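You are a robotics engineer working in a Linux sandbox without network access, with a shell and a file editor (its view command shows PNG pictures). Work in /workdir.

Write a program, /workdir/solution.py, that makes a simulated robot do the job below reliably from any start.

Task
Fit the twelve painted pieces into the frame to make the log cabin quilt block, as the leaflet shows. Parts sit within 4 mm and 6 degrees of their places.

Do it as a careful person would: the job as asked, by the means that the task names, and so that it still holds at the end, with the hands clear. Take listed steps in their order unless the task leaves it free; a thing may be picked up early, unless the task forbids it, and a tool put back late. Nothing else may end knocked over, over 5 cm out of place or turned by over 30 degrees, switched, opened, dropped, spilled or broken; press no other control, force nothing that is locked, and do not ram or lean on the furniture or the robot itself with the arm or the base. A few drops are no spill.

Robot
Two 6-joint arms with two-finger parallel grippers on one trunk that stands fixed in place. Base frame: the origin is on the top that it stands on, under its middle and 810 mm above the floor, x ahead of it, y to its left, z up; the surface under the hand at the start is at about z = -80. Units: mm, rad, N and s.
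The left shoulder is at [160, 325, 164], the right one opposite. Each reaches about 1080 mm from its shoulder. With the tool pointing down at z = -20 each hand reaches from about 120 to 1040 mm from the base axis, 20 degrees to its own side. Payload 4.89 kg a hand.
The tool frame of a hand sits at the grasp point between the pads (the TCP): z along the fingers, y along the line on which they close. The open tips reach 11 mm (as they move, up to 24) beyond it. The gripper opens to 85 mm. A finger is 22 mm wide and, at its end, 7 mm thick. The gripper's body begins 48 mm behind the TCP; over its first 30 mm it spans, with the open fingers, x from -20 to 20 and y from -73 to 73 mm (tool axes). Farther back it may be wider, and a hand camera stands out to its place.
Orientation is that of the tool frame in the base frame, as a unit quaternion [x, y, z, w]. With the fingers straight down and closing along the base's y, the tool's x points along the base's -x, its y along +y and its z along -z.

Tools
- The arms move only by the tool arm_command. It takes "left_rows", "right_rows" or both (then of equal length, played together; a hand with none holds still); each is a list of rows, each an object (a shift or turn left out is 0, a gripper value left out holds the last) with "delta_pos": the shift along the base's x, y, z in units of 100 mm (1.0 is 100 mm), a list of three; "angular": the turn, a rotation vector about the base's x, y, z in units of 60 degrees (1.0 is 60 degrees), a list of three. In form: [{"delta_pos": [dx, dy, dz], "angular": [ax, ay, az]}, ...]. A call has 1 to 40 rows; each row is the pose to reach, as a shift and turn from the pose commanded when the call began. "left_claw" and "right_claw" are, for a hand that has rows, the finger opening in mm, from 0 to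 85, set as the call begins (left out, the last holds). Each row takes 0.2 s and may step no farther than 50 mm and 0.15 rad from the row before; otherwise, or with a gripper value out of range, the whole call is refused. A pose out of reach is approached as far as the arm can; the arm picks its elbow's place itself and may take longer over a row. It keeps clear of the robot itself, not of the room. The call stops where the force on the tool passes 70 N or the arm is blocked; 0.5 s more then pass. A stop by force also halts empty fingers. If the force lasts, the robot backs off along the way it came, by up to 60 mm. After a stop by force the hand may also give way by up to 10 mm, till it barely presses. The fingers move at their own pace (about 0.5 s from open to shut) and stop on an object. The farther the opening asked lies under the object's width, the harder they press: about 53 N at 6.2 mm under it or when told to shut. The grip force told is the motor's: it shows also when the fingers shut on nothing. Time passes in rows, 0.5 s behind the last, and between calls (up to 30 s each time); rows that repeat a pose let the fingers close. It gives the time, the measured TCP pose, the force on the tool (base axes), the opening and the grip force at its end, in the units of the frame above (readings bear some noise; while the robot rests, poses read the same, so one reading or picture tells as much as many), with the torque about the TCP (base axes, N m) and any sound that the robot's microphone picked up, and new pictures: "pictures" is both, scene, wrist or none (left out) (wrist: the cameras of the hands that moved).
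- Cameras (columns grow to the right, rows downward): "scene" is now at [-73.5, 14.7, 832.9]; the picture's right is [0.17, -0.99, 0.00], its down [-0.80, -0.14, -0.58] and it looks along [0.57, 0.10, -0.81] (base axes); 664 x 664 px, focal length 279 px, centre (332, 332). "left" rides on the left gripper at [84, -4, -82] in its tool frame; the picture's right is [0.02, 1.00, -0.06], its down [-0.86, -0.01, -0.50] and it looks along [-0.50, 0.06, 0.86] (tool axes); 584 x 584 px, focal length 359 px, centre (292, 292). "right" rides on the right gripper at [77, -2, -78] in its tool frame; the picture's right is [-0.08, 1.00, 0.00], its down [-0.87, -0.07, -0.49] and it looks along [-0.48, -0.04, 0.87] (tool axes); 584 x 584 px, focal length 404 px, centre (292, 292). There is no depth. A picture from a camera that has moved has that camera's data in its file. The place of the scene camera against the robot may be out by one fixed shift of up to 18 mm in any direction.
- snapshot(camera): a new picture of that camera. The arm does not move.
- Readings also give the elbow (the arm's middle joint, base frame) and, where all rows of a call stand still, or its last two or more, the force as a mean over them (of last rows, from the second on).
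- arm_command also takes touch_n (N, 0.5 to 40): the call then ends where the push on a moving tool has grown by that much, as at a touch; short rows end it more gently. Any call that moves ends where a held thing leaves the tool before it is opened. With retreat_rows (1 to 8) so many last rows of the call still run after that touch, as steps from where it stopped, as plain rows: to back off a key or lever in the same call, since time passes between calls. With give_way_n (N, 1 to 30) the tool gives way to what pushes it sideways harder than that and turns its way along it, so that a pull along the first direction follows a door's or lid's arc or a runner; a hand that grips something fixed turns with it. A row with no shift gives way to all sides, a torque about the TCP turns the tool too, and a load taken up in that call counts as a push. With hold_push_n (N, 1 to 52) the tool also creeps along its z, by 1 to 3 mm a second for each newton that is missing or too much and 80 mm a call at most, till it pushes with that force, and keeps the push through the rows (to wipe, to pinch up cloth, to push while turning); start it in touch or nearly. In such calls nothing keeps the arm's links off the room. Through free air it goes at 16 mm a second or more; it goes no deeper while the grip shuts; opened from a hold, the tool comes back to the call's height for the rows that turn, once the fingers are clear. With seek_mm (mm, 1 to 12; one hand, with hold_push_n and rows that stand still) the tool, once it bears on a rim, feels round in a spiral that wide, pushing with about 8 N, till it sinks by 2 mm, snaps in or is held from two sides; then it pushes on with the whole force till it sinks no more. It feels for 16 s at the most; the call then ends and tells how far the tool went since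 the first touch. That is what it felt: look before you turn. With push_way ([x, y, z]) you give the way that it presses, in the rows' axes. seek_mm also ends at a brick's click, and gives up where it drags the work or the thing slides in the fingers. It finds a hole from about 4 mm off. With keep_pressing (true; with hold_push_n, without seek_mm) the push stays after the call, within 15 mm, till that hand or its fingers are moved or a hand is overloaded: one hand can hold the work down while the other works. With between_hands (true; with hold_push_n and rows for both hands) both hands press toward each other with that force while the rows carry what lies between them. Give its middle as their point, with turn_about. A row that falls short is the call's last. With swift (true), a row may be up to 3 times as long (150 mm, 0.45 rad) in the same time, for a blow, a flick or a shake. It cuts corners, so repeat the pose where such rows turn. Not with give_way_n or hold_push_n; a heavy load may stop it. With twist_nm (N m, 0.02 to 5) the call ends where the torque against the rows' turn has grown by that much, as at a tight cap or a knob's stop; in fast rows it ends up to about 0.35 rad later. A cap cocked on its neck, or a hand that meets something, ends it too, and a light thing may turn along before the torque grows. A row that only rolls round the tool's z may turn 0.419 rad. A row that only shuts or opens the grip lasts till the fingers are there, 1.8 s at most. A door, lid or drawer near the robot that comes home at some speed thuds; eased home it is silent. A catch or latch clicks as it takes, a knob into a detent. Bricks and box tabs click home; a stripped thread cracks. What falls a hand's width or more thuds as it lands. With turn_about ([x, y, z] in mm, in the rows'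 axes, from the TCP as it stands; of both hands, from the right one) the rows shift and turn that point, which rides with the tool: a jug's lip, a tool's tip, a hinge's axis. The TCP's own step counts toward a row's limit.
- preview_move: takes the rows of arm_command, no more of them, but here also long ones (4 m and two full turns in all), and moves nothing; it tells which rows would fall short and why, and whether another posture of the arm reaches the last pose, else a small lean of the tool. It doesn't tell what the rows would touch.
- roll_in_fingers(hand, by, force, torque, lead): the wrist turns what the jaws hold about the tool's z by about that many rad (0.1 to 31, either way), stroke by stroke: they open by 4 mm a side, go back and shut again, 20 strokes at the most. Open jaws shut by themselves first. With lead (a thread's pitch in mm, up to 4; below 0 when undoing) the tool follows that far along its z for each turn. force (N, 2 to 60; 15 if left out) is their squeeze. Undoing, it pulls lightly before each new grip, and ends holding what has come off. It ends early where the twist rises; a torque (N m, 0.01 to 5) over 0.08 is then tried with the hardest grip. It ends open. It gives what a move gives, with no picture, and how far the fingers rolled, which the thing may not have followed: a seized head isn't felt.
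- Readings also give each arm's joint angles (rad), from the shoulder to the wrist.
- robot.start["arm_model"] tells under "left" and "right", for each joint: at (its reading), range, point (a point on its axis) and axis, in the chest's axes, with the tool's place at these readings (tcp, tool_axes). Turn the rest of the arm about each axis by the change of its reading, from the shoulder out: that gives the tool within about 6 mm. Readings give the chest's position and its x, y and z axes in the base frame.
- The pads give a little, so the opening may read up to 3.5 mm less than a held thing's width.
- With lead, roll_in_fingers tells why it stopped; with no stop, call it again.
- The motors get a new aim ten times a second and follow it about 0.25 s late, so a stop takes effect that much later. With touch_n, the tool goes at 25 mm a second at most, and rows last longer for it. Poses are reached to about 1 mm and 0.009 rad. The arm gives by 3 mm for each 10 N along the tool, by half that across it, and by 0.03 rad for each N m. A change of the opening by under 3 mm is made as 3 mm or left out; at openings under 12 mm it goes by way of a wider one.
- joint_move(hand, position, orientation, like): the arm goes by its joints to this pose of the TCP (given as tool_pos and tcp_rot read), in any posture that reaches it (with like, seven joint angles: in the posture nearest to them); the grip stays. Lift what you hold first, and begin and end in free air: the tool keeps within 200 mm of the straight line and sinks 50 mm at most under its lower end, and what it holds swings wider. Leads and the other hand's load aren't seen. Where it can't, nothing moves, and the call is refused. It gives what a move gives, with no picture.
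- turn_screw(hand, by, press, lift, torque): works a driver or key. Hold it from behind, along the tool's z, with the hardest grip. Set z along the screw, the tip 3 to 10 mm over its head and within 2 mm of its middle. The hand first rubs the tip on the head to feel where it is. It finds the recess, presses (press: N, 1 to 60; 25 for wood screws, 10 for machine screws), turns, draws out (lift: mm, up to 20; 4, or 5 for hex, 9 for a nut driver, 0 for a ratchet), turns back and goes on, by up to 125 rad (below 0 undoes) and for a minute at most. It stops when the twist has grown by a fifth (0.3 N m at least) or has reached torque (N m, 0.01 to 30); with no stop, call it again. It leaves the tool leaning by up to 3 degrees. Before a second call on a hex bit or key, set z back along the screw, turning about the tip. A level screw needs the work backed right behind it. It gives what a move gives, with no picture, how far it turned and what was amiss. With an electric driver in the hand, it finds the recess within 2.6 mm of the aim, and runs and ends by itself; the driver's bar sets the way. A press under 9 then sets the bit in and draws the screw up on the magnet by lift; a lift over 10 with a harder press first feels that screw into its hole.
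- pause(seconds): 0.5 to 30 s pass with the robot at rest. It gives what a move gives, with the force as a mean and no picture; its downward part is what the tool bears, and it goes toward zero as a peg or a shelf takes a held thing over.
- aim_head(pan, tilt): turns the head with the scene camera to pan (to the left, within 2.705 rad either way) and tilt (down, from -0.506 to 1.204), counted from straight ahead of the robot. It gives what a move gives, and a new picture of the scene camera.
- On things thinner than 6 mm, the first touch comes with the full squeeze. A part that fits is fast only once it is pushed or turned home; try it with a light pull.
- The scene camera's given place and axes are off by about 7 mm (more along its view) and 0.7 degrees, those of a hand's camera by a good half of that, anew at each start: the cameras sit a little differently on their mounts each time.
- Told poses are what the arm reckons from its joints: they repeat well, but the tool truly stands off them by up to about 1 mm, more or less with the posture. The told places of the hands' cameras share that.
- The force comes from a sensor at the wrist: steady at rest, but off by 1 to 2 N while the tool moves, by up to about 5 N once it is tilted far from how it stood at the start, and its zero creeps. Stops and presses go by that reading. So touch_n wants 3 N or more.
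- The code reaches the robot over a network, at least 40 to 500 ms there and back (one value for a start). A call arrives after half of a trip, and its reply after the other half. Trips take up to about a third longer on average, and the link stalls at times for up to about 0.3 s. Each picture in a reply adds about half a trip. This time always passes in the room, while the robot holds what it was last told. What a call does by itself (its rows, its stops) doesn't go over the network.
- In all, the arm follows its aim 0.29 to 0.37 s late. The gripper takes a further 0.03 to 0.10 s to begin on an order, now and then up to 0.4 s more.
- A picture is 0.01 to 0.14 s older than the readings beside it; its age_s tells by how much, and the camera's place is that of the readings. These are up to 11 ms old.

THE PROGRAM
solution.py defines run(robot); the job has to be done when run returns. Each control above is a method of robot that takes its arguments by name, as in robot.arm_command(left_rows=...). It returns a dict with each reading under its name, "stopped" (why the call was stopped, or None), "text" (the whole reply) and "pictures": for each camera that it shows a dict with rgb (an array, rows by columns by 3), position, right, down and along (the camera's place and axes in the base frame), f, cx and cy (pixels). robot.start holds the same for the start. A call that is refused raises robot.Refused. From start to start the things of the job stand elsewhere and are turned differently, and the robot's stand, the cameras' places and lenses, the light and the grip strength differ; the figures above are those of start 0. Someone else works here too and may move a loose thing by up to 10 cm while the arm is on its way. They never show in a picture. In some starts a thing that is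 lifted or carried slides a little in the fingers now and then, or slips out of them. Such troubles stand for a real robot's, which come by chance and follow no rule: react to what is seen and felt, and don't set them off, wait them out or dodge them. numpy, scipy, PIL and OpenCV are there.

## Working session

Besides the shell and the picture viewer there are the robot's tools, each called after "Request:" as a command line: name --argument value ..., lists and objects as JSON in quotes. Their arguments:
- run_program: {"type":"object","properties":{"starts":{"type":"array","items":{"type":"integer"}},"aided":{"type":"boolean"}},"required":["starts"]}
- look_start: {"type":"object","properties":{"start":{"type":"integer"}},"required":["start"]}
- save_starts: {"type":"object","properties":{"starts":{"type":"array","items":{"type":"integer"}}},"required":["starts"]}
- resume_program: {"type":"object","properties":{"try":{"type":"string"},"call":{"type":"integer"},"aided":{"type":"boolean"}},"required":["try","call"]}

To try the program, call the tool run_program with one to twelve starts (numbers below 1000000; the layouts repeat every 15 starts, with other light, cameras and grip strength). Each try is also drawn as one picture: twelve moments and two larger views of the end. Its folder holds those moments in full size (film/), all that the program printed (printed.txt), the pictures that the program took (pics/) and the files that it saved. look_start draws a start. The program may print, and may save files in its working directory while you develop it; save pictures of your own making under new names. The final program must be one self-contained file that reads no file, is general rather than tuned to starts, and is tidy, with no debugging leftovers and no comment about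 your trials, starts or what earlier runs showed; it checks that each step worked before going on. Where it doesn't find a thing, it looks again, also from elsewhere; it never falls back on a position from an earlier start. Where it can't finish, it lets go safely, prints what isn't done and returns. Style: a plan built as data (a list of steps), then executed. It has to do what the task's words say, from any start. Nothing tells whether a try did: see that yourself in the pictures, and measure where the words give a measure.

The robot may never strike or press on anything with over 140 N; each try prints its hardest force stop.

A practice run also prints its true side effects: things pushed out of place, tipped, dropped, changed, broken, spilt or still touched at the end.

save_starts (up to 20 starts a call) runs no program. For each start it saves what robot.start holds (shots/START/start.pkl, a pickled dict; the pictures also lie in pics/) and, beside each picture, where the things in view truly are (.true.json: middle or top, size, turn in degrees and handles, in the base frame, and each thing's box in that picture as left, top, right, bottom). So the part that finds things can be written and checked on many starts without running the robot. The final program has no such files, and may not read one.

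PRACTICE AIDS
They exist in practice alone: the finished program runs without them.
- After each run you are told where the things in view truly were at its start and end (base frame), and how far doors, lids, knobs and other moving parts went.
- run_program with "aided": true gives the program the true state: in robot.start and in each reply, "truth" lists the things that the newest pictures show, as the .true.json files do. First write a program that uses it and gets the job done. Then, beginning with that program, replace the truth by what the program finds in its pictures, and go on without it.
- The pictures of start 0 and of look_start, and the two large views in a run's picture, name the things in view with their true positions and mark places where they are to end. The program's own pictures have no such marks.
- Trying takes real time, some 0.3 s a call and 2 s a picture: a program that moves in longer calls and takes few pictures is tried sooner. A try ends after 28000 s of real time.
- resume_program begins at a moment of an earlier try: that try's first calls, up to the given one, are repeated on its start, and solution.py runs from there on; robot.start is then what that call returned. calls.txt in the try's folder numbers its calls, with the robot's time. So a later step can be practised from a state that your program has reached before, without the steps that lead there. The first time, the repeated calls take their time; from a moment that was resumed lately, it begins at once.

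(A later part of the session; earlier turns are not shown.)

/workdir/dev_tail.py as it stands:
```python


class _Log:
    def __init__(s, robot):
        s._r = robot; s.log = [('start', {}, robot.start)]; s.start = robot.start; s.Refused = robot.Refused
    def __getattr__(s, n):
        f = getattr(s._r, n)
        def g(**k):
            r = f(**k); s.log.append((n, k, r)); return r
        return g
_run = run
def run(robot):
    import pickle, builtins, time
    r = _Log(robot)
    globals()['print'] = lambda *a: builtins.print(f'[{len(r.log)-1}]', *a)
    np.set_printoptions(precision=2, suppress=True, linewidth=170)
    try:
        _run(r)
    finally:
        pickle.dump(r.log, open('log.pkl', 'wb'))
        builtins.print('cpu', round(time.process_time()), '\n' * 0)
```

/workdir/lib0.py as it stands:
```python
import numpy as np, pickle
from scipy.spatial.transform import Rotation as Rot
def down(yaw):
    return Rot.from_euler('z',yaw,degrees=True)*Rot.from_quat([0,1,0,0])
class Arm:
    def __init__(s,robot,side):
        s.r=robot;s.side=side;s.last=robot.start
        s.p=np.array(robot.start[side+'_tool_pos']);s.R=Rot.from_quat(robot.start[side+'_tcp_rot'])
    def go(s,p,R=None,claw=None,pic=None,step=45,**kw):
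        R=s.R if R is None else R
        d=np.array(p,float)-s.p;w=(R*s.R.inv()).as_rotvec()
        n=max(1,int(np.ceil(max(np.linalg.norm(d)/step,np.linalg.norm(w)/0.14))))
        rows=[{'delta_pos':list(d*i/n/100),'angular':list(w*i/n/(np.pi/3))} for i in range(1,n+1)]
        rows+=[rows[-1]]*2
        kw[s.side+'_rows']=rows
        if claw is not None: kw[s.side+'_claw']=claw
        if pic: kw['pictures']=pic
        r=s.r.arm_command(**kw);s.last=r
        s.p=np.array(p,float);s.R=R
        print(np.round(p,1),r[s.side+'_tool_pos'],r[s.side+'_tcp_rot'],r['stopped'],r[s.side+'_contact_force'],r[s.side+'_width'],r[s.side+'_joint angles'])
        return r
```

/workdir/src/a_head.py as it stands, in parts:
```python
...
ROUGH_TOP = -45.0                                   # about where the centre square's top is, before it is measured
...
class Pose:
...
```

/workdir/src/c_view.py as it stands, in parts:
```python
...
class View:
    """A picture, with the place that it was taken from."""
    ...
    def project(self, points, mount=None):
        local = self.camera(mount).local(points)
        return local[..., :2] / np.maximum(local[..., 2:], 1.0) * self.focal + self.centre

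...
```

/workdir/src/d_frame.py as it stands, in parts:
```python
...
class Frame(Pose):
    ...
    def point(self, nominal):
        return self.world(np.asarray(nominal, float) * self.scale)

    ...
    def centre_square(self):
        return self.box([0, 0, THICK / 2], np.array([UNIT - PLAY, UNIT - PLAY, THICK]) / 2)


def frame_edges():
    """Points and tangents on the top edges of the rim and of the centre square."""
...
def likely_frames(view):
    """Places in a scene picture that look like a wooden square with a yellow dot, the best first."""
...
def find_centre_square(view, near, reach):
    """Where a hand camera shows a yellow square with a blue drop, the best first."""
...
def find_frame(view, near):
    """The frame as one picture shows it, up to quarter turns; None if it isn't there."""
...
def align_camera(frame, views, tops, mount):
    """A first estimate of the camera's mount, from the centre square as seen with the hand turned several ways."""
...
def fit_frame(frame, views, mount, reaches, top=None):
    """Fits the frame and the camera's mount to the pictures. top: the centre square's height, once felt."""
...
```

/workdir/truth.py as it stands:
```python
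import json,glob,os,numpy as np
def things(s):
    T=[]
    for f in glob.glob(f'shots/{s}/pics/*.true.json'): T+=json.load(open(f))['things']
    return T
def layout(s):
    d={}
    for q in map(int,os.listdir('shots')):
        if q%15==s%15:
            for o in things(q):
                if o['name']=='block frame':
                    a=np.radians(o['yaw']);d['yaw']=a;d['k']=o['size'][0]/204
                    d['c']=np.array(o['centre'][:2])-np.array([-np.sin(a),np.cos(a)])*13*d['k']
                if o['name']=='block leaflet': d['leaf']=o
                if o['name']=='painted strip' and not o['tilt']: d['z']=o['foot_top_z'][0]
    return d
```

```bash
cd /workdir && ls && wc -l src/* collect.py dev_tail.py truth.py lib0.py mont.py && cat src/a_head.py src/b_arm.py
```

```text
collect.py
dev_tail.py
lib0.py
mont.py
pics
plotl.py
runs
shots
solution.py
src
start0
summ.py
t1.py
t2.py
t3.py
t4.py
truth.py
v
  150 src/a_head.py
  139 src/b_arm.py
  141 src/c_view.py
  112 src/d_frame.py
   43 collect.py
   21 dev_tail.py
   16 truth.py
   21 lib0.py
    8 mont.py
  651 total
"""Fits the twelve painted pieces into the frame to make the log cabin block.

One hand finds the frame, calibrates its camera on it and surveys the pieces. Round by round, as the
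leaflet shows, it takes each piece by its top edge, slides it against the growing block and sets it down.
Lengths are in mm and angles in rad. Sizes of the kit are nominal and are multiplied by the measured scale.
"""
from dataclasses import dataclass, replace
from itertools import product

import cv2
import numpy as np
from scipy import ndimage
from scipy.spatial.transform import Rotation

UNIT, PLAY, THICK, BEVEL = 24.0, 0.5, 18.0, 0.3
RIM_IN, RIM_OUT, JIG_OUT = 84.0, 102.0, 115.0       # half widths
RIM_TOP, TABLE_TOP = 7.0, -13.0                     # heights over the frame's floor
ROUGH_TOP = -45.0                                   # about where the centre square's top is, before it is measured
HIGH = 270.0                                        # a TCP height that clears everything on the table

UP = np.array([0.0, 0.0, 1.0])
EAST, SOUTH, WEST, NORTH = (1, 0), (0, -1), (-1, 0), (0, 1)     # in the frame, with its hanger to the north


@dataclass(frozen=True)
class Piece:
    name: str
    units: int      # its length
    blue: bool
    side: tuple     # the side of the block that it is laid against
    slot: tuple     # its middle, in units from the centre square


PIECES = [
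    Piece("white square", 1, False, EAST, (1, 0)),
    Piece("white strip", 2, False, SOUTH, (0.5, -1)),
    Piece("short light blue strip", 2, True, WEST, (-1, -0.5)),
    Piece("long light blue strip", 3, True, NORTH, (0, 1)),
    Piece("short cream strip", 3, False, EAST, (2, 0)),
    Piece("long cream strip", 4, False, SOUTH, (0.5, -2)),
    Piece("short blue strip", 4, True, WEST, (-2, -0.5)),
    Piece("long blue strip", 5, True, NORTH, (0, 2)),
    Piece("short grey strip", 5, False, EAST, (3, 0)),
    Piece("long grey strip", 6, False, SOUTH, (0.5, -3)),
    Piece("short navy strip", 6, True, WEST, (-3, -0.5)),
    Piece("long navy strip", 7, True, NORTH, (0, 3)),
]


class Trouble(Exception):
    """A step did not work."""


# ---------------------------------------------------------------- geometry

def turn(vector):
    return cv2.Rodrigues(np.asarray(vector, float))[0]


def turn_vector(matrix):
    return Rotation.from_matrix(matrix).as_rotvec()


def unit(v):
    return v / np.maximum(np.linalg.norm(v, axis=-1, keepdims=True), 1e-9)


def heading(angle):
    return np.array([np.cos(angle), np.sin(angle), 0.0])


def bearing(v):
    return np.arctan2(v[1], v[0])


def wrap(angle, period=2 * np.pi):
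    return (angle + period / 2) % period - period / 2


def swing(a, b):
    """The shortest turn, as a vector, that takes direction a to direction b."""
    axis = np.cross(a, b)
    return unit(axis) * np.arctan2(np.linalg.norm(axis), a @ b)


@dataclass(frozen=True)
class Pose:
    at: np.ndarray
    axes: np.ndarray

    def world(self, points):
        return np.asarray(points, float) @ self.axes.T + self.at

    def local(self, points):
        return (points - self.at) @ self.axes

    def shifted(self, by):
        return replace(self, at=self.at + by)

    def carries(self, other):
        """A pose given in this one's axes, in the base frame."""
        return replace(other, at=self.world(other.at), axes=self.axes @ other.axes)

    def sees(self, other):
        """A pose given in the base frame, in this one's axes."""
        return replace(other, at=self.local(other.at), axes=self.axes.T @ other.axes)


@dataclass(frozen=True)
class Box(Pose):
    """A cuboid with x along its length and z up."""
    half: np.ndarray

    @property
    def top(self):
        return self.world([0, 0, self.half[2]])

    @property
    def tilt(self):
        return np.arccos(min(1.0, self.axes[2, 2]))

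    def corners(self):
        return self.world(np.array(list(product((-1, 1), repeat=3))) * self.half)

    def distance(self, points):
        """How far points lie outside; below zero inside."""
        beyond = np.abs(self.local(points)) - self.half
        return np.linalg.norm(np.maximum(beyond, 0), axis=-1) + np.minimum(beyond.max(-1), 0)

    def hides(self, eye, points):
        """Which of the points the box hides from the eye."""
        start = self.local(points)
        ray = self.local(eye) - start + 1e-9
        a, b = (-self.half - start) / ray, (self.half - start) / ray
        return np.maximum(np.minimum(a, b).max(-1), 0) < np.maximum(a, b).min(-1)


def hand_axes(yaw, lean=(0.0, 0.0, 0.0)):
    """The tool pointing down with its camera looking toward yaw, then leant by a turn vector."""
    return turn(lean) @ turn(UP * yaw) @ np.diag([-1.0, 1.0, -1.0])


def yaw_and_lean(axes):
    lean = swing(-UP, axes[:, 2])
    return bearing(turn(-lean) @ -axes[:, 0]), lean


def tip_reach(opening):
    """How far the finger tips stand beyond the TCP."""
    return np.interp(opening, [0, 15, 25, 35, 50, 65, 75, 85], [23.7, 24.0, 23.7, 22.9, 20.9, 17.4, 14.3, 10.7])
# ---------------------------------------------------------------- the arm

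class Arm:
    """One arm: what it can reach without touching the leaflet, and its moves."""

    def __init__(self, robot, side):
        self.robot, self.side, self.reply = robot, side, robot.start
        model = robot.start["arm_model"][side]
        joints, across = np.array(model["point"]), np.array(model["axis"][1])
        self.base = joints[0] + robot.start["chest position"]
        self.links = [np.linalg.norm(np.cross(joints[i + 1] - joints[i], across)) for i in (2, 3)]
        self.links.append(abs((joints[6] - joints[5]) @ model["axis"][5]))
        self.offsets = [(joints[i] - joints[0]) @ across for i in (1, 4, 5)]
        self.hand_length = abs((model["tcp"] - joints[5]) @ model["axis"][6])
        self.aim = self.pose
        self.mount = np.zeros(6)    # the camera's shift and turn against its given place
        self.leaflet = None
        self.load = None            # the held piece, in the tool's axes

    def reading(self, name):
        return self.reply[f"{self.side}_{name}"]

    @property
    def pose(self):
        return Pose(np.array(self.reading("tool_pos")), Rotation.from_quat(self.reading("tcp_rot")).as_matrix())

    def posture(self, pose):
        """The arm's heading, the wrist's roll and balls (x, y, z, radius) around the arm; None out of reach."""
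        upper, fore, wrist = self.links
        tool = pose.axes[:, 2]
        hub = pose.at - self.hand_length * tool
        radius = np.linalg.norm((hub - self.base)[:2])
        if radius < 230:
            return None
        swivel = bearing(hub - self.base) - np.arcsin(self.offsets[2] / radius)
        ahead, across = heading(swivel), heading(swivel + np.pi / 2)
        link = unit(np.cross(tool, across))
        knuckle = hub - wrist * link - self.offsets[2] * across
        span = np.linalg.norm(knuckle - self.base)
        roll = np.arctan2(np.cross(link, pose.axes[:, 0]) @ tool, -link @ pose.axes[:, 0])
        if not 170 < span < upper + fore - 4 or abs(roll) > 2.97:
            return None
        rise = np.arctan2((knuckle - self.base)[2], (knuckle - self.base) @ ahead)
        rise += np.arccos((upper ** 2 + span ** 2 - fore ** 2) / (2 * upper * span))
        elbow = self.base + upper * (np.cos(rise) * ahead + np.sin(rise) * UP)
        rods = [(self.base + self.offsets[0] * across, elbow + self.offsets[0] * across, 62, 8),
                (elbow, elbow + self.offsets[0] * across, 68, 3),
                (elbow + self.offsets[1] * across, knuckle + self.offsets[1] * across, 46, 12),
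                (knuckle - 0.15 * self.offsets[2] * across, knuckle + self.offsets[2] * across, 50, 5),
                (hub - (wrist + 25) * link, hub, 50, 4),
                (hub - 25 * tool, pose.world([0, 0, -90]), 46, 6),
                (pose.world([0, -48, -55]), pose.world([0, 48, -55]), 27, 4),
                (pose.world([0, -22, -5]), pose.world([0, 22, -5]), 18, 3),
                (pose.world([50, 0, -105]), pose.world([88, 0, -92]), 34, 2)]
        balls = np.vstack([np.linspace([*a, size], [*b, size], n) for a, b, size, n in rods])
        return swivel, roll, balls

    def room(self, pose):
        """The arm's least distance to the leaflet and to the tables; below zero where the pose won't do."""
        posture = self.posture(pose)
        if posture is None:
            return -1.0
        centres, sizes = posture[2][:, :3], posture[2][:, 3]
        ground = np.where(np.linalg.norm((centres - self.base)[:, :2], axis=1) < 260, 0.0, ROUGH_TOP - 10)
        room = 3 * np.delete(centres[:, 2] - sizes - ground, np.s_[-9:-2]).min()
        if self.leaflet is not None:
            room = min(room, (self.leaflet.distance(centres) - sizes).min())
            if self.load is not None:
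                room = min(room, self.leaflet.distance(pose.carries(self.load).corners()).min() + 8)
        return room

    def line(self, start, goal, step=40.0):
        """Poses from start to goal, easing in and out, rolling the way that the wrist allows."""
        (yaw, lean), (end_yaw, end_lean) = yaw_and_lean(start.axes), yaw_and_lean(goal.axes)
        a, b = self.posture(start), self.posture(goal)
        rolled = b[0] + b[1] - a[0] - a[1] if a and b else 0.0
        by = rolled + wrap(end_yaw - yaw - rolled)
        count = max(np.linalg.norm(goal.at - start.at) / step, (abs(by) + np.linalg.norm(end_lean - lean)) / 0.14)
        paces = [0.4] + [1.0] * int(count + 0.2) + [0.4] if count > 0.4 else [1.0]
        return [Pose(start.at + t * (goal.at - start.at), hand_axes(yaw + t * by, lean + t * (end_lean - lean)))
                for t in np.cumsum(paces) / sum(paces)]

    def play(self, poses, claw=None, picture=False, **options):
        """Runs through the poses and settles. Tells whether the arm got to the end unstopped."""
        poses = poses + poses[-1:]
        if claw is not None:
            options[f"{self.side}_claw"] = float(claw)
        while poses:
            count = 40
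            if any(np.linalg.norm(turn_vector(p.axes @ self.aim.axes.T)) > 2.9 for p in poses[:40]):
                count = 20
            batch, poses = poses[:count], poses[count:]
            options[f"{self.side}_rows"] = [
                {"delta_pos": ((p.at - self.aim.at) / 100).tolist(),
                 "angular": (turn_vector(p.axes @ self.aim.axes.T) / (np.pi / 3)).tolist()} for p in batch]
            self.reply = self.robot.arm_command(pictures="wrist" if picture and not poses else "none", **options)
            self.aim = batch[-1]
            if self.reply["stopped"] or np.linalg.norm(self.pose.at - self.aim.at) > 6:
                self.aim = self.pose
                return False
        return True

    def move(self, *goals, step=40.0, **options):
        poses = [self.aim]
        for goal in goals:
            poses += self.line(poses[-1], goal, step)
        return self.play(poses[1:], **options)

    def set_claw(self, opening, **options):
        self.play([self.aim] * 3, claw=opening, **options)

    def travel(self, goal, hub, **options):
        """Goes to a pose in free air: straight if that is clear, else by way of the hub, where it may turn."""
        start = self.aim
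        upright = [hand_axes(yaw_and_lean(pose.axes)[0]) for pose in (start, goal)]
        ways = [[]]
        for at in (hub, hub + 100 * UP):
            ways += [[Pose(at, goal.axes)], [Pose(at, start.axes)], [Pose(at, axes) for axes in upright],
                     [Pose(at, hand_axes(bearing(hub - self.base)))]]
        wanted = min(self.room(start), self.room(goal), 23.0) - 3
        best = None
        for way in ways:
            stops = [start, *way, goal]
            poses = [pose for a, b in zip(stops, stops[1:]) for pose in self.line(a, b)]
            room = min(self.room(pose) for pose in poses)
            if best is None or room > best[0]:
                best = room, poses
            if room >= max(wanted, 0):
                break
        if best[0] < min(wanted, 0):
            raise Trouble("no clear way for the arm")
        if not self.play(best[1], **options):
            raise Trouble(f"the arm was held up: {self.reply['stopped']}")

    def view(self):
        """The hand camera's picture of this moment."""
        if self.side not in self.reply["pictures"]:
            self.play([self.aim], picture=True)
        return View(self.reply["pictures"][self.side], self.mount, self.pose, self.reading("width"))
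```

```bash
cd /workdir && cat src/c_view.py src/d_frame.py
```

```text
# ---------------------------------------------------------------- pictures and edges

def sample(image, pixels):
    """An image's values at pixel positions of any shape."""
    flat = pixels.reshape(-1, 2).astype(np.float32)
    rows = np.pad(flat, ((0, 1024 - len(flat) % 1024), (0, 0))).reshape(-1, 1024, 2)
    values = cv2.remap(image, rows, None, cv2.INTER_LINEAR, borderMode=cv2.BORDER_REPLICATE)
    return values.reshape(-1, *image.shape[2:])[:len(flat)].reshape(*pixels.shape[:-1], *image.shape[2:])


class View:
    """A picture, with the place that it was taken from."""

    def __init__(self, shot, mount=np.zeros(6), tool=None, opening=0.0):
        self.mount, self.tool, self.opening = mount, tool, opening
        self.given = Pose(np.array(shot["position"]), np.stack([shot["right"], shot["down"], shot["along"]], 1))
        self.focal, self.centre = shot["f"], np.array([shot["cx"], shot["cy"]]) - 0.5
        rgb = cv2.GaussianBlur(shot["rgb"].astype(np.float32), (0, 0), 0.7)
        self.rgb = rgb * np.float32(100 / np.percentile(rgb, 75))
        self.log = np.log(self.rgb + 8)

    def camera(self, mount=None):
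        mount = self.mount if mount is None else mount
        return self.given.carries(Pose(mount[:3], turn(mount[3:])))

    def project(self, points, mount=None):
        local = self.camera(mount).local(points)
        return local[..., :2] / np.maximum(local[..., 2:], 1.0) * self.focal + self.centre

    def on_level(self, pixels, z):
        """The points at height z that show at these pixels."""
        camera = self.camera()
        flat = (pixels - self.centre) / self.focal
        rays = np.concatenate([flat, np.ones_like(flat[..., :1])], -1) @ camera.axes.T
        return camera.at + rays * (z - camera.at[2]) / np.minimum(rays[..., 2:], -1e-3)

    def past_gripper(self):
        """A mask of the pixels that the gripper doesn't hide."""
        mask = np.ones(self.rgb.shape[:2], np.float32)
        mask[:3], mask[-3:], mask[:, :3], mask[:, -3:] = 0, 0, 0, 0
        if self.tool is not None:
            pad, tip = self.opening / 2, tip_reach(self.opening)
            cuts = [(12, pad - 0.7, pad + 8, tip + 1), (12, pad - 0.7, pad + 17, tip - 16),
                    (14, pad - 0.7, pad + 21, tip - 38), (21, pad - 0.7, pad + 30, tip - 44),
                    (21, pad / 3, 66, -52), (30, 0, 66, -56), (38, 0, 66, -85)]
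            for side, ends in product((-1, 1), zip(cuts, cuts[1:])):
                corners = [(s * x, side * y, z) for x, *ys, z in ends for y in ys for s in (-1, 1)]
                pixels = self.project(self.tool.world(corners))
                cv2.fillConvexPoly(mask, cv2.convexHull(pixels.round().astype(np.int32)), 0.0)
        return mask

    def shows(self, points):
        if getattr(self, "masked_for", None) != tuple(self.mount):
            self.mask, self.masked_for = self.past_gripper(), tuple(self.mount)
        return sample(self.mask, self.project(points)) > 0.99

    def colour(self, points):
        """The logarithms of red, green and blue at these points."""
        return sample(self.log, self.project(points))

    def across(self, points, tangents):
        """The pixels of points on edges, and the edges' normals in the picture."""
        pixels = self.project(points)
        return pixels, unit(self.project(points + tangents) - pixels)[..., ::-1] * [1, -1]

    def contrast(self, points, tangents, width=1.2):
        """The step in colour across edges at these points."""
        pixels, normals = self.across(points, tangents)
        return sample(self.log, pixels + width * normals) - sample(self.log, pixels - width * normals)

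    def find_edges(self, points, tangents, reach):
        """The strongest edge within so many pixels of each point: its pixel, its normal and whether there is one."""
        pixels, normals = self.across(points, tangents)
        offsets = np.arange(-reach - 1, reach + 1.01, 0.5)
        grid = pixels[:, None] + offsets[:, None] * normals[:, None]
        along = (normals[:, ::-1] * [1, -1])[:, None]
        profile = np.mean([sample(self.rgb, grid + s * along) for s in (-2, -1, 0, 1, 2)], 0)
        slope = np.linalg.norm(profile[:, 2:] - profile[:, :-2], axis=-1)
        peaks = (slope[:, 1:-1] >= slope[:, :-2]) & (slope[:, 1:-1] > slope[:, 2:])
        merit = peaks * slope[:, 1:-1] * np.exp(-0.7 * (offsets[2:-2] / reach) ** 2)
        rows, best = np.arange(len(points)), merit.argmax(1) + 1
        before, peak, after = (slope[rows, best + i] for i in (-1, 0, 1))
        offset = offsets[best + 1] + 0.25 * (before - after) / np.minimum(before - 2 * peak + after, -1e-6)
        return pixels + offset[:, None] * normals, normals, (merit.max(1) > 0) & (peak > 2.0)


def solve(misses, guess, centre, spread, scale):
    """Robust least squares of misses in pixels, with a Gaussian prior on the unknowns."""
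    x = np.array(guess, float)
    for _ in range(3):
        miss = misses(x)
        slopes = np.stack([(misses(x + step) - miss) / 1e-3 for step in np.diag(spread * 1e-3)], 1)
        weighted = slopes.T / (1 + (miss / scale) ** 2) ** 2 / (1 + scale) ** 2
        x -= spread * np.linalg.solve(weighted @ slopes + np.eye(len(x)), weighted @ miss + (x - centre) / spread)
    return x


def fit_edges(views, edges, pixels_of, guess, spread, reaches, centre=None):
    """Draws a model onto the edges in the pictures.

    edges(x, view) gives the model's visible edge points: as keys, as points and their tangents.
    pixels_of(x, view, keys) tells where they show. Returns the unknowns and the share of points on an edge.
    """
    x, spread = np.array(guess, float), np.array(spread, float)
    centre = x.copy() if centre is None else centre
    for reach in reaches:
        found, count = [], 0
        for view in views:
            keys, points, tangents = edges(x, view)
            if len(keys):
                pixels, normals, good = view.find_edges(points, tangents, reach)
                found.append((view, keys[good], pixels[good], normals[good]))
                count += len(keys)
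        if not found:
            return x, 0.0

        def misses(trial):
            return np.concatenate([((pixels_of(trial, v, k) - p) * n).sum(1) for v, k, p, n in found])

        x = solve(misses, x, centre, spread, reach / 2)
    return x, (np.abs(misses(x)) < 1.0).sum() / count


def level_grid(centre, reach, step, z):
    offsets = np.arange(-reach, reach + step / 2, step)
    x, y = np.meshgrid(centre[0] + offsets, centre[1] + offsets, indexing="ij")
    return np.stack([x, y, np.full_like(x, z)], -1)


def ring(image, radius, count=16):
    """For each pixel, the image's values on a circle around it."""
    return np.stack([ndimage.shift(image, np.round(radius * heading(a)[:2]), order=0, mode="nearest")
                     for a in np.arange(count) * 2 * np.pi / count])


def peaks_of(score, grid, least, apart, count):
    score, found = score.copy(), []
    while len(found) < count and score.max() > least:
        found.append(grid[np.unravel_index(score.argmax(), score.shape)])
        score[np.linalg.norm(grid - found[-1], axis=-1) < apart] = least
    return found
# ---------------------------------------------------------------- the frame

YELLOW, WARM = np.array([0.5, 0.5, -1.0]), np.array([1.0, -0.5, -0.5])


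@dataclass(frozen=True)
class Frame(Pose):
    """The middle of the frame's floor, with y toward the hanger."""
    scale: float

    def point(self, nominal):
        return self.world(np.asarray(nominal, float) * self.scale)

    def level(self, nominal):
        return self.at[2] + nominal * self.scale

    def box(self, middle, half):
        return Box(self.point(middle), self.axes, np.array(half) * self.scale)

    @property
    def centre_square(self):
        return self.box([0, 0, THICK / 2], np.array([UNIT - PLAY, UNIT - PLAY, THICK]) / 2)


def frame_edges():
    """Points and tangents on the top edges of the rim and of the centre square."""
    points, tangents = [], []
    for half, z, count in ((RIM_OUT - BEVEL, RIM_TOP - BEVEL, 24), (RIM_IN + BEVEL, RIM_TOP - BEVEL, 24),
                           ((UNIT - PLAY) / 2 - BEVEL, THICK - BEVEL, 8)):
        for angle in np.arange(4) * np.pi / 2:
            along = heading(angle + np.pi / 2)
            points += [half * (heading(angle) + t * along) + z * UP for t in np.linspace(-0.8, 0.8, count)]
            tangents += [along] * count
    return np.array(points), np.array(tangents)


def likely_frames(view):
    """Places in a scene picture that look like a wooden square with a yellow dot, the best first."""
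    step = 8.0
    grid = level_grid([700, 0], 1000, step, ROUGH_TOP - 15)
    colour = view.colour(grid)
    warm, bright = colour @ WARM, colour @ [0.5, 0.5, -0.7]
    inside = np.concatenate([ring(warm, 40 / step), ring(warm, 80 / step)])
    square = np.percentile(inside, 20, axis=0) - np.percentile(ring(warm, 175 / step), 70, axis=0)
    dot = bright - np.percentile(ring(bright, 45 / step), 85, axis=0)
    ahead = view.shows(grid) & (grid[..., 0] > 250) & (grid[..., 0] < 1150)
    return peaks_of(np.minimum(square, dot) * ahead, grid, 0.08, 200, 3)


def find_centre_square(view, near, reach):
    """Where a hand camera shows a yellow square with a blue drop, the best first."""
    grid = level_grid(near, reach, 1.0, near[2])
    yellow = ndimage.gaussian_filter(view.colour(grid) @ YELLOW, 1.0)
    around = np.percentile(ring(yellow, 8.5), 25, axis=0)
    score = np.minimum(around - yellow, 2 * (around - np.median(ring(yellow, 30), axis=0)))
    return peaks_of(score * view.shows(grid), grid, 0.25, 30, 3)


def find_frame(view, near):
    """The frame as one picture shows it, up to quarter turns; None if it isn't there."""
    points, tangents = frame_edges()
    best, merit = None, 0.55
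    for top in find_centre_square(view, near, 300):
        for yaw, scale in product(np.radians(np.arange(0, 90, 1.0)), np.arange(0.84, 1.17, 0.015)):
            frame = Frame(top - THICK * scale * UP, turn(yaw * UP), scale)
            steps = np.linalg.norm(view.contrast(frame.point(points), tangents @ frame.axes.T, 2.5), axis=-1)
            score = np.minimum(steps / 0.4, 1).mean()
            if score > merit:
                best, merit = frame, score
    return best


def frame_from(x):
    return Frame(x[:3], turn(x[3] * UP), x[4])


def align_camera(frame, views, tops, mount):
    """A first estimate of the camera's mount, from the centre square as seen with the hand turned several ways."""
    pixels = [view.project(top) for view, top in zip(views, tops)]

    def misses(x):
        return 3 * np.concatenate([view.project(x[:3], x[3:]) - p for view, p in zip(views, pixels)])

    guess = np.r_[frame.centre_square.top, mount]
    x = solve(misses, guess, guess, np.r_[50, 50, 8, MOUNT_SPREAD] * 50, 50)
    mount[:] = x[3:]
    return frame.shifted(x[:3] - guess[:3])


MOUNT_SPREAD = np.array([4, 4, 6, 0.006, 0.006, 0.006])


def fit_frame(frame, views, mount, reaches, top=None):
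    """Fits the frame and the camera's mount to the pictures. top: the centre square's height, once felt."""
    points, tangents = frame_edges()
    points = points - THICK * UP

    def edges(x, view):
        trial = frame_from(x)
        shown = view.shows(trial.point(points))
        return points[shown], trial.point(points[shown]), tangents[shown] @ trial.axes.T

    def pixels_of(x, view, keys):
        return view.project(frame_from(x).point(keys), x[5:])

    x = np.r_[frame.centre_square.top, bearing(frame.axes[:, 0]), frame.scale, mount]
    centre = np.r_[x[:2], ROUGH_TOP if top is None else top, x[3], 1.0, np.zeros(6)]
    spread = np.r_[50, 50, 10 if top is None else 0.02, 0.3, 0.1, MOUNT_SPREAD]
    for reach in reaches:
        x, share = fit_edges(views, edges, pixels_of, x, spread, [reach], centre)
        mount[:] = x[5:]
    return frame_from(x).shifted(-THICK * x[4] * UP), share
```

```bash
cd /workdir && cat collect.py dev_tail.py truth.py lib0.py mont.py; ls runs runs/009_start16 runs/009_start16/pics
```

```text
def look_pose(arm, target, distance, yaw):
    sight = np.array([82.0, 0, -80]) + distance * np.array([-np.sin(0.35), 0, np.cos(0.35)])
    out = heading(bearing(target - arm.base))
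    for lean in np.radians([0, 10, 20, 30, 40]):
        axes = hand_axes(yaw, np.cross(out, UP) * lean)
        pose = Pose(target - axes @ sight, axes)
        if arm.room(pose) > 15: return pose
    raise Trouble('no pose')

def run(robot):
    near = likely_frames(View(robot.start['pictures']['scene']))[0]; near[2] = ROUGH_TOP
    arms = sorted((Arm(robot, s) for s in ('left', 'right')), key=lambda a: np.linalg.norm(a.base - near))
    arm, idle = arms
    for a in arms: a.move(a.aim.shifted(UP * (HIGH - a.aim.at[2])))
    at = idle.base + 360 * heading(bearing(idle.aim.at - idle.base)); at[2] = HIGH
    idle.move(Pose(at, idle.aim.axes))
    out = bearing(near - arm.base)
    def look(t, d, yaw, **k):
        arm.travel(look_pose(arm, t, d, out + yaw), near + 200 * UP, picture=True, **k); return arm.view()
    views = [look(near, 420, 0)]
    frame = find_frame(views[0], near); print(frame.at, frame.scale)
    top = frame.centre_square.top
    views += [look(top, 380, -1.57), look(top, 300, 1.57)]
    tops = [find_centre_square(v, top, 60)[0] for v in views]; print(tops)
    frame = align_camera(frame, views, tops, arm.mount); print(frame.at, arm.mount)
    def fit(reaches, top=None):
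        f, sh = fit_frame(frame, views, arm.mount, reaches, top)
        print(f.at, round(f.scale, 4), round(np.degrees(bearing(f.axes[:, 0])), 2), arm.mount * [1, 1, 1, 1e3, 1e3, 1e3], round(sh, 2)); return f
    frame = fit([6, 5, 4, 3, 2])
    top = frame.centre_square.top
    for a, yaw in ((2.7, .6), (-2.7, -.3), (-.4, -.3), (.4, .3)):
        views.append(look(top + 220 * heading(out + a), 370, yaw))
    frame = fit([5, 4, 3, 2])
    top = frame.centre_square.top
    views += [look(top, 170, -1.57), look(top, 170, 1.57)]
    frame = fit([5, 4, 3, 2])
    p = Pose(frame.centre_square.top + UP * (23.7 + 20), arm.aim.axes)
    arm.move(p, claw=0)
    print(arm.move(p.shifted(-40 * UP), step=2, touch_n=4), arm.pose.at, arm.reading('contact_force'))
    frame = fit([2, 2, 1.5, 1.5], arm.pose.at[2] - 23.7)
    arm.move(p)
    for a, yaw in ((3.14, 1.57), (-1.57, -1.57), (0, -1)):
        look(top + (200 if a != -1.57 else 150) * heading(out + a), 270 if a != -1.57 else 330, yaw, claw=40)


class _Log:
    def __init__(s, robot):
        s._r = robot; s.log = [('start', {}, robot.start)]; s.start = robot.start; s.Refused = robot.Refused
    def __getattr__(s, n):
        f = getattr(s._r, n)
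        def g(**k):
            r = f(**k); s.log.append((n, k, r)); return r
        return g
_run = run
def run(robot):
    import pickle, builtins, time
    r = _Log(robot)
    globals()['print'] = lambda *a: builtins.print(f'[{len(r.log)-1}]', *a)
    np.set_printoptions(precision=2, suppress=True, linewidth=170)
    try:
        _run(r)
    finally:
        pickle.dump(r.log, open('log.pkl', 'wb'))
        builtins.print('cpu', round(time.process_time()), '\n' * 0)
import json,glob,os,numpy as np
def things(s):
    T=[]
    for f in glob.glob(f'shots/{s}/pics/*.true.json'): T+=json.load(open(f))['things']
    return T
def layout(s):
    d={}
    for q in map(int,os.listdir('shots')):
        if q%15==s%15:
            for o in things(q):
                if o['name']=='block frame':
                    a=np.radians(o['yaw']);d['yaw']=a;d['k']=o['size'][0]/204
                    d['c']=np.array(o['centre'][:2])-np.array([-np.sin(a),np.cos(a)])*13*d['k']
                if o['name']=='block leaflet': d['leaf']=o
                if o['name']=='painted strip' and not o['tilt']: d['z']=o['foot_top_z'][0]
    return d
import numpy as np, pickle
from scipy.spatial.transform import Rotation as Rot
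def down(yaw):
    return Rot.from_euler('z',yaw,degrees=True)*Rot.from_quat([0,1,0,0])
class Arm:
    def __init__(s,robot,side):
        s.r=robot;s.side=side;s.last=robot.start
        s.p=np.array(robot.start[side+'_tool_pos']);s.R=Rot.from_quat(robot.start[side+'_tcp_rot'])
    def go(s,p,R=None,claw=None,pic=None,step=45,**kw):
        R=s.R if R is None else R
        d=np.array(p,float)-s.p;w=(R*s.R.inv()).as_rotvec()
        n=max(1,int(np.ceil(max(np.linalg.norm(d)/step,np.linalg.norm(w)/0.14))))
        rows=[{'delta_pos':list(d*i/n/100),'angular':list(w*i/n/(np.pi/3))} for i in range(1,n+1)]
        rows+=[rows[-1]]*2
        kw[s.side+'_rows']=rows
        if claw is not None: kw[s.side+'_claw']=claw
        if pic: kw['pictures']=pic
        r=s.r.arm_command(**kw);s.last=r
        s.p=np.array(p,float);s.R=R
        print(np.round(p,1),r[s.side+'_tool_pos'],r[s.side+'_tcp_rot'],r['stopped'],r[s.side+'_contact_force'],r[s.side+'_width'],r[s.side+'_joint angles'])
        return r
import sys
from PIL import Image
out,cols=sys.argv[1],int(sys.argv[2]);fs=sys.argv[3:]
ims=[Image.open(f).convert('RGB') for f in fs]
w=max(i.size[0] for i in ims);h=max(i.size[1] for i in ims)
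W=Image.new('RGB',(w*cols,h*((len(ims)+cols-1)//cols)))
for k,i in enumerate(ims): W.paste(i,((k%cols)*w,(k//cols)*h))
W.save(out)
runs:
002_start1
003_start10
005_start5
006_start5
007_start5
008_start0
008_start6
009_start16
009_start17
009_start18
009_start19
009_start20
009_start22
009_start23
009_start24
009_start25
009_start26
009_start27
009_start28
010_start29

runs/009_start16:
calls.txt
film
film.png
log.pkl
pics
printed.txt
solution.py

runs/009_start16/pics:
000_left.json
000_left.png
000_right.json
000_right.png
000_scene.json
000_scene.png
005_left.json
005_left.png
006_left.json
006_left.png
009_left.json
009_left.png
011_left.json
011_left.png
012_left.json
012_left.png
014_left.json
014_left.png
015_left.json
015_left.png
017_left.json
017_left.png
020_left.json
020_left.png
025_left.json
025_left.png
028_left.json
028_left.png
029_left.json
029_left.png
```

```bash
cd /workdir && python3 mont.py v/m.png 4 $(ls runs/009_start16/pics/0*_left.png | tail -n 12) && python3 -c "
from PIL import Image
i=Image.open('v/m.png');print(i.size);i.resize((i.size[0]*3//4,i.size[1]*3//4)).save('v/m.png')" && cat runs/009_start16/printed.txt
```

```text
(2336, 1752)
[4] [749.   475.   -62.01] 0.9450000000000001
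[7] [array([749., 475., -45.]), array([748., 481., -45.]), array([753., 474., -45.])]
[7] [750.84 477.74 -62.78] [0.19 4.65 4.72 0.01 0.   0.  ]
[7] [752.31 475.82 -65.26] 0.9742 40.68 [-0.07  1.37  0.34  0.78  3.81  0.2 ] 0.94
[11] [752.46 475.92 -68.51] 0.986 41.27 [-0.4   1.16 -0.84  2.74  6.11 -9.28] 0.95
[14] [751.32 475.73 -68.29] 0.9861 41.29 [-0.53  0.28 -1.19  2.59  7.02 -9.45] 0.82
[16] False [752.4 476.1 -24.1] [0.1, 0.1, 1.1]
[16] [751.32 475.73 -65.54] 0.9855 41.32 [-0.67  1.53 -3.58  2.91  7.13 -9.68] 0.83
cpu 2 
```

View /workdir/v/m.png

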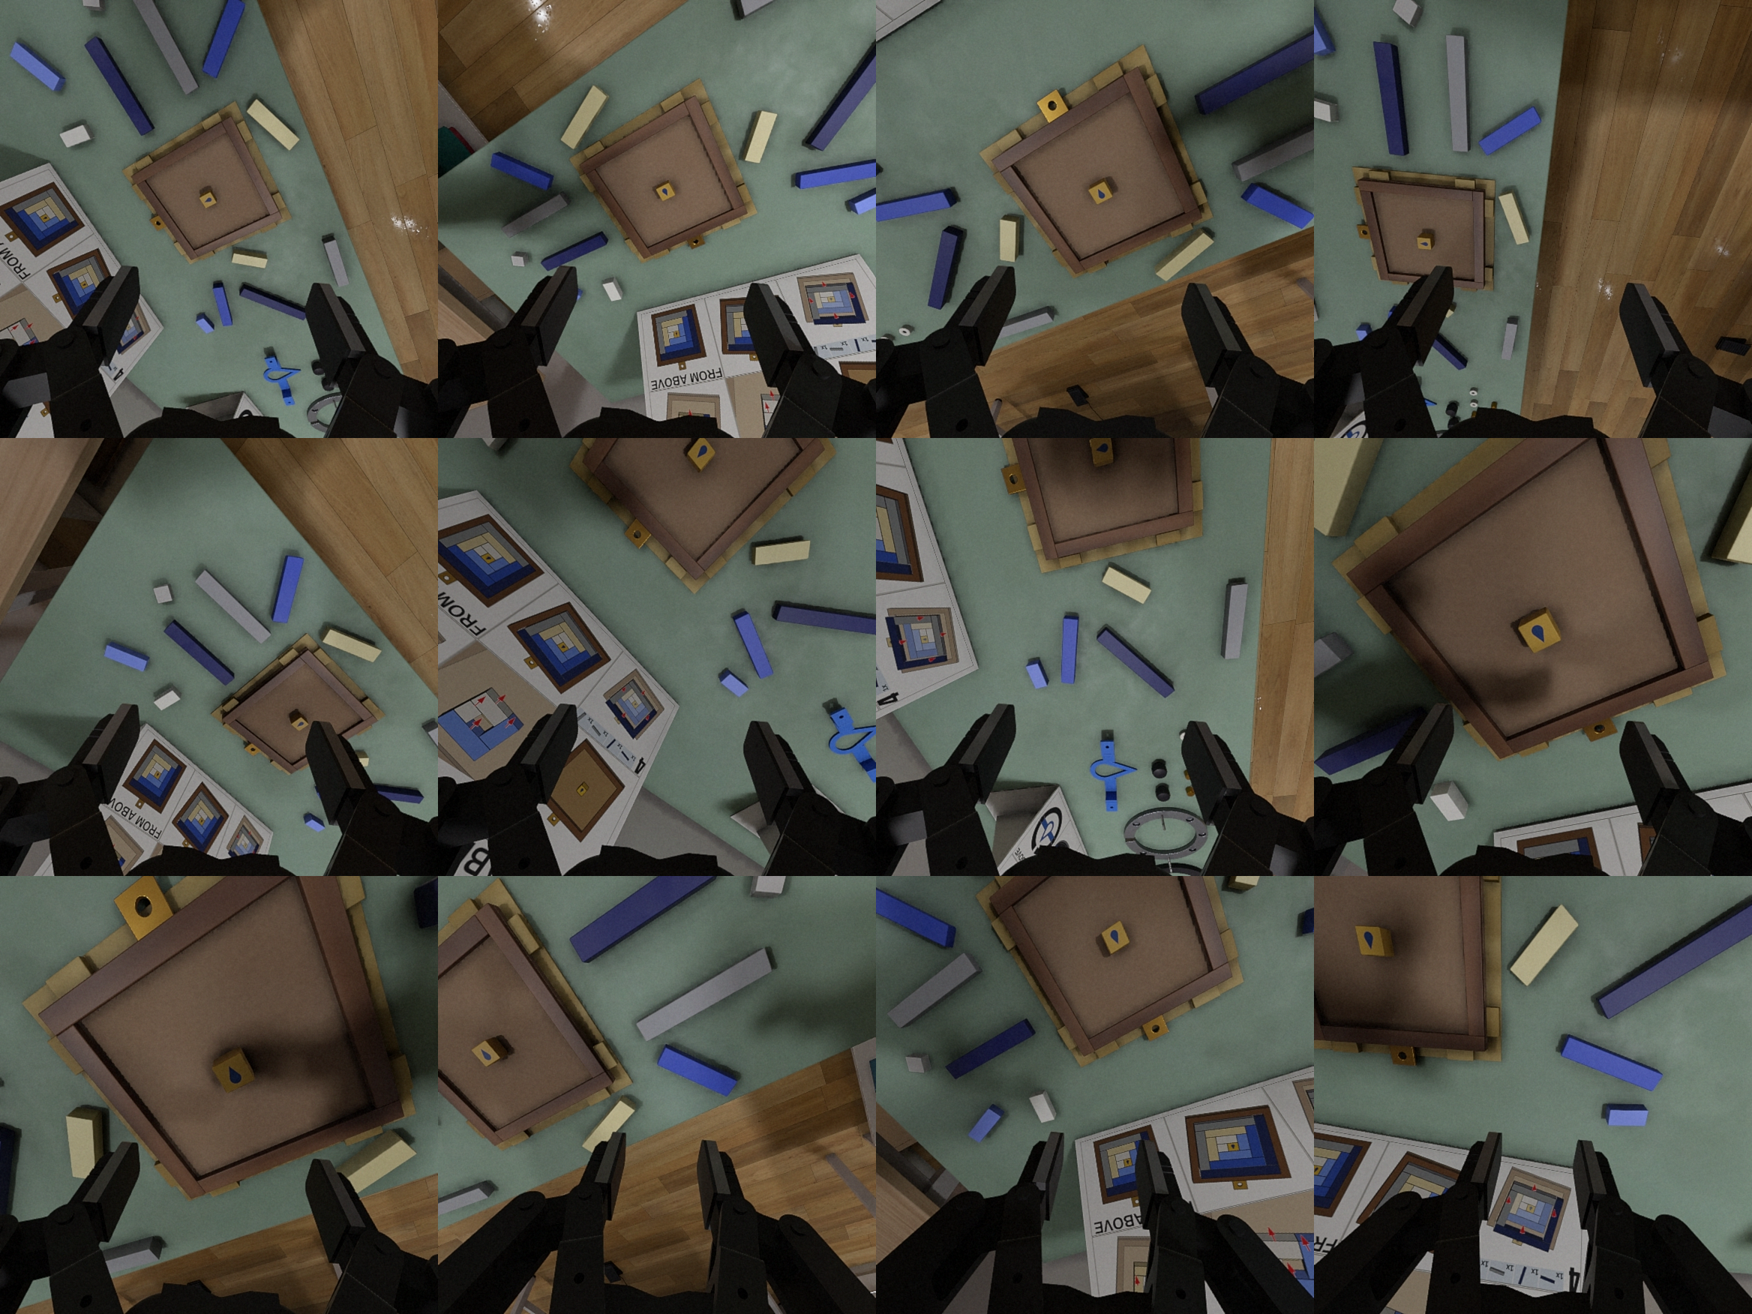

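```bash
cd /workdir && cat > off.py <<'EOF'
import glob, pickle, os, re, sys
def load_src(g):
    for f in sorted(glob.glob('/workdir/src/*.py')): exec(compile(open(f).read(), f, 'exec'), g)
load_src(globals())
np.set_printoptions(precision=2, suppress=True, linewidth=170)
RUNS = {int(re.search(r'start(\d+)', d).group(1)): d for d in sorted(glob.glob('/workdir/runs/00[89]*') + glob.glob('/workdir/runs/010*'))}
def pose_of(r, side): return Pose(np.array(r[side+'_tool_pos']), Rotation.from_quat(r[side+'_tcp_rot']).as_matrix())
def load(s):
    log = pickle.load(open((RUNS[s] if s in RUNS else s) + '/log.pkl', 'rb'))
    side = [list(r['pictures'])[0] for n, k, r in log[1:] if r['pictures']][0]
    mount = np.zeros(6)
    views = [View(r['pictures'][side], mount, pose_of(r, side), r[side+'_width']) for n, k, r in log[1:] if side in r['pictures']]
    top = [pose_of(r, side).at[2] - 23.7 for n, k, r in log[1:] if 'touch_n' in k][0]
    truth = {}
    for n, k, r in log:
        for t in r.get('truth') or []:
            truth[(t['name'], tuple(t.get('centre', t.get('top', ()))))] = t
    return log, side, mount, views, top, list(truth.values())
def disp(v, gain=1.3, z=1):
    im = np.clip(v.rgb * gain, 0, 255).astype(np.uint8)
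    return cv2.resize(im, None, fx=z, fy=z, interpolation=cv2.INTER_CUBIC) if z != 1 else im.copy()
def dots(im, px, col, z=1, r=1):
    for p in px.reshape(-1, 2): cv2.circle(im, tuple(np.round(((p + .5) * z - .5) * 16).astype(int)), r * 12, col, -1, cv2.LINE_AA, 4)
def lines(im, px, col, z=1, closed=True):
    cv2.polylines(im, [np.round(((np.clip(px, -3000, 3000) + .5) * z - .5) * 16).astype(np.int32)], closed, col, 1, cv2.LINE_AA, 4)
def save(name, ims, cols=1):
    if not isinstance(ims, list): ims = [ims]
    h = max(i.shape[0] for i in ims); w = max(i.shape[1] for i in ims)
    W = np.zeros((h * ((len(ims) + cols - 1) // cols), w * cols, 3), np.uint8)
    for k, i in enumerate(ims):
        if i.ndim == 2: i = np.repeat(i[..., None], 3, 2)
        W[k // cols * h:k // cols * h + i.shape[0], k % cols * w:k % cols * w + i.shape[1]] = np.clip(i, 0, 255)
    cv2.imwrite('/workdir/v/' + name + '.png', W[..., ::-1])
EOF
cat > t5.py <<'EOF'
from off import *
s=int(sys.argv[1])
log, side, mount, V, top, truth = load(s)
near = likely_frames(View(log[0][2]['pictures']['scene']))[0]; near[2] = ROUGH_TOP
frame = find_frame(V[0], near)
tops = [find_centre_square(v, frame.centre_square.top, 60)[0] for v in V[:3]]
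frame = align_camera(frame, V[:3], tops, mount)
frame, sh = fit_frame(frame, V[:3], mount, [6,5,4,3,2])
frame, sh = fit_frame(frame, V[:7], mount, [5,4,3,2])
f7, m7 = frame, mount.copy()
frame, sh = fit_frame(frame, V[:9], mount, [5,4,3,2])
P,T = frame_edges()
ims=[]
for v in (V[7],V[8]):
    im=disp(v,z=1.6); dots(im, v.project(f7.point(P), m7),(255,0,0),1.6); dots(im, v.project(frame.point(P)),(0,255,255),1.6); ims.append(im)
save('a', ims, 2)
EOF
python3 t5.py 16
```

```text
(no output)
```

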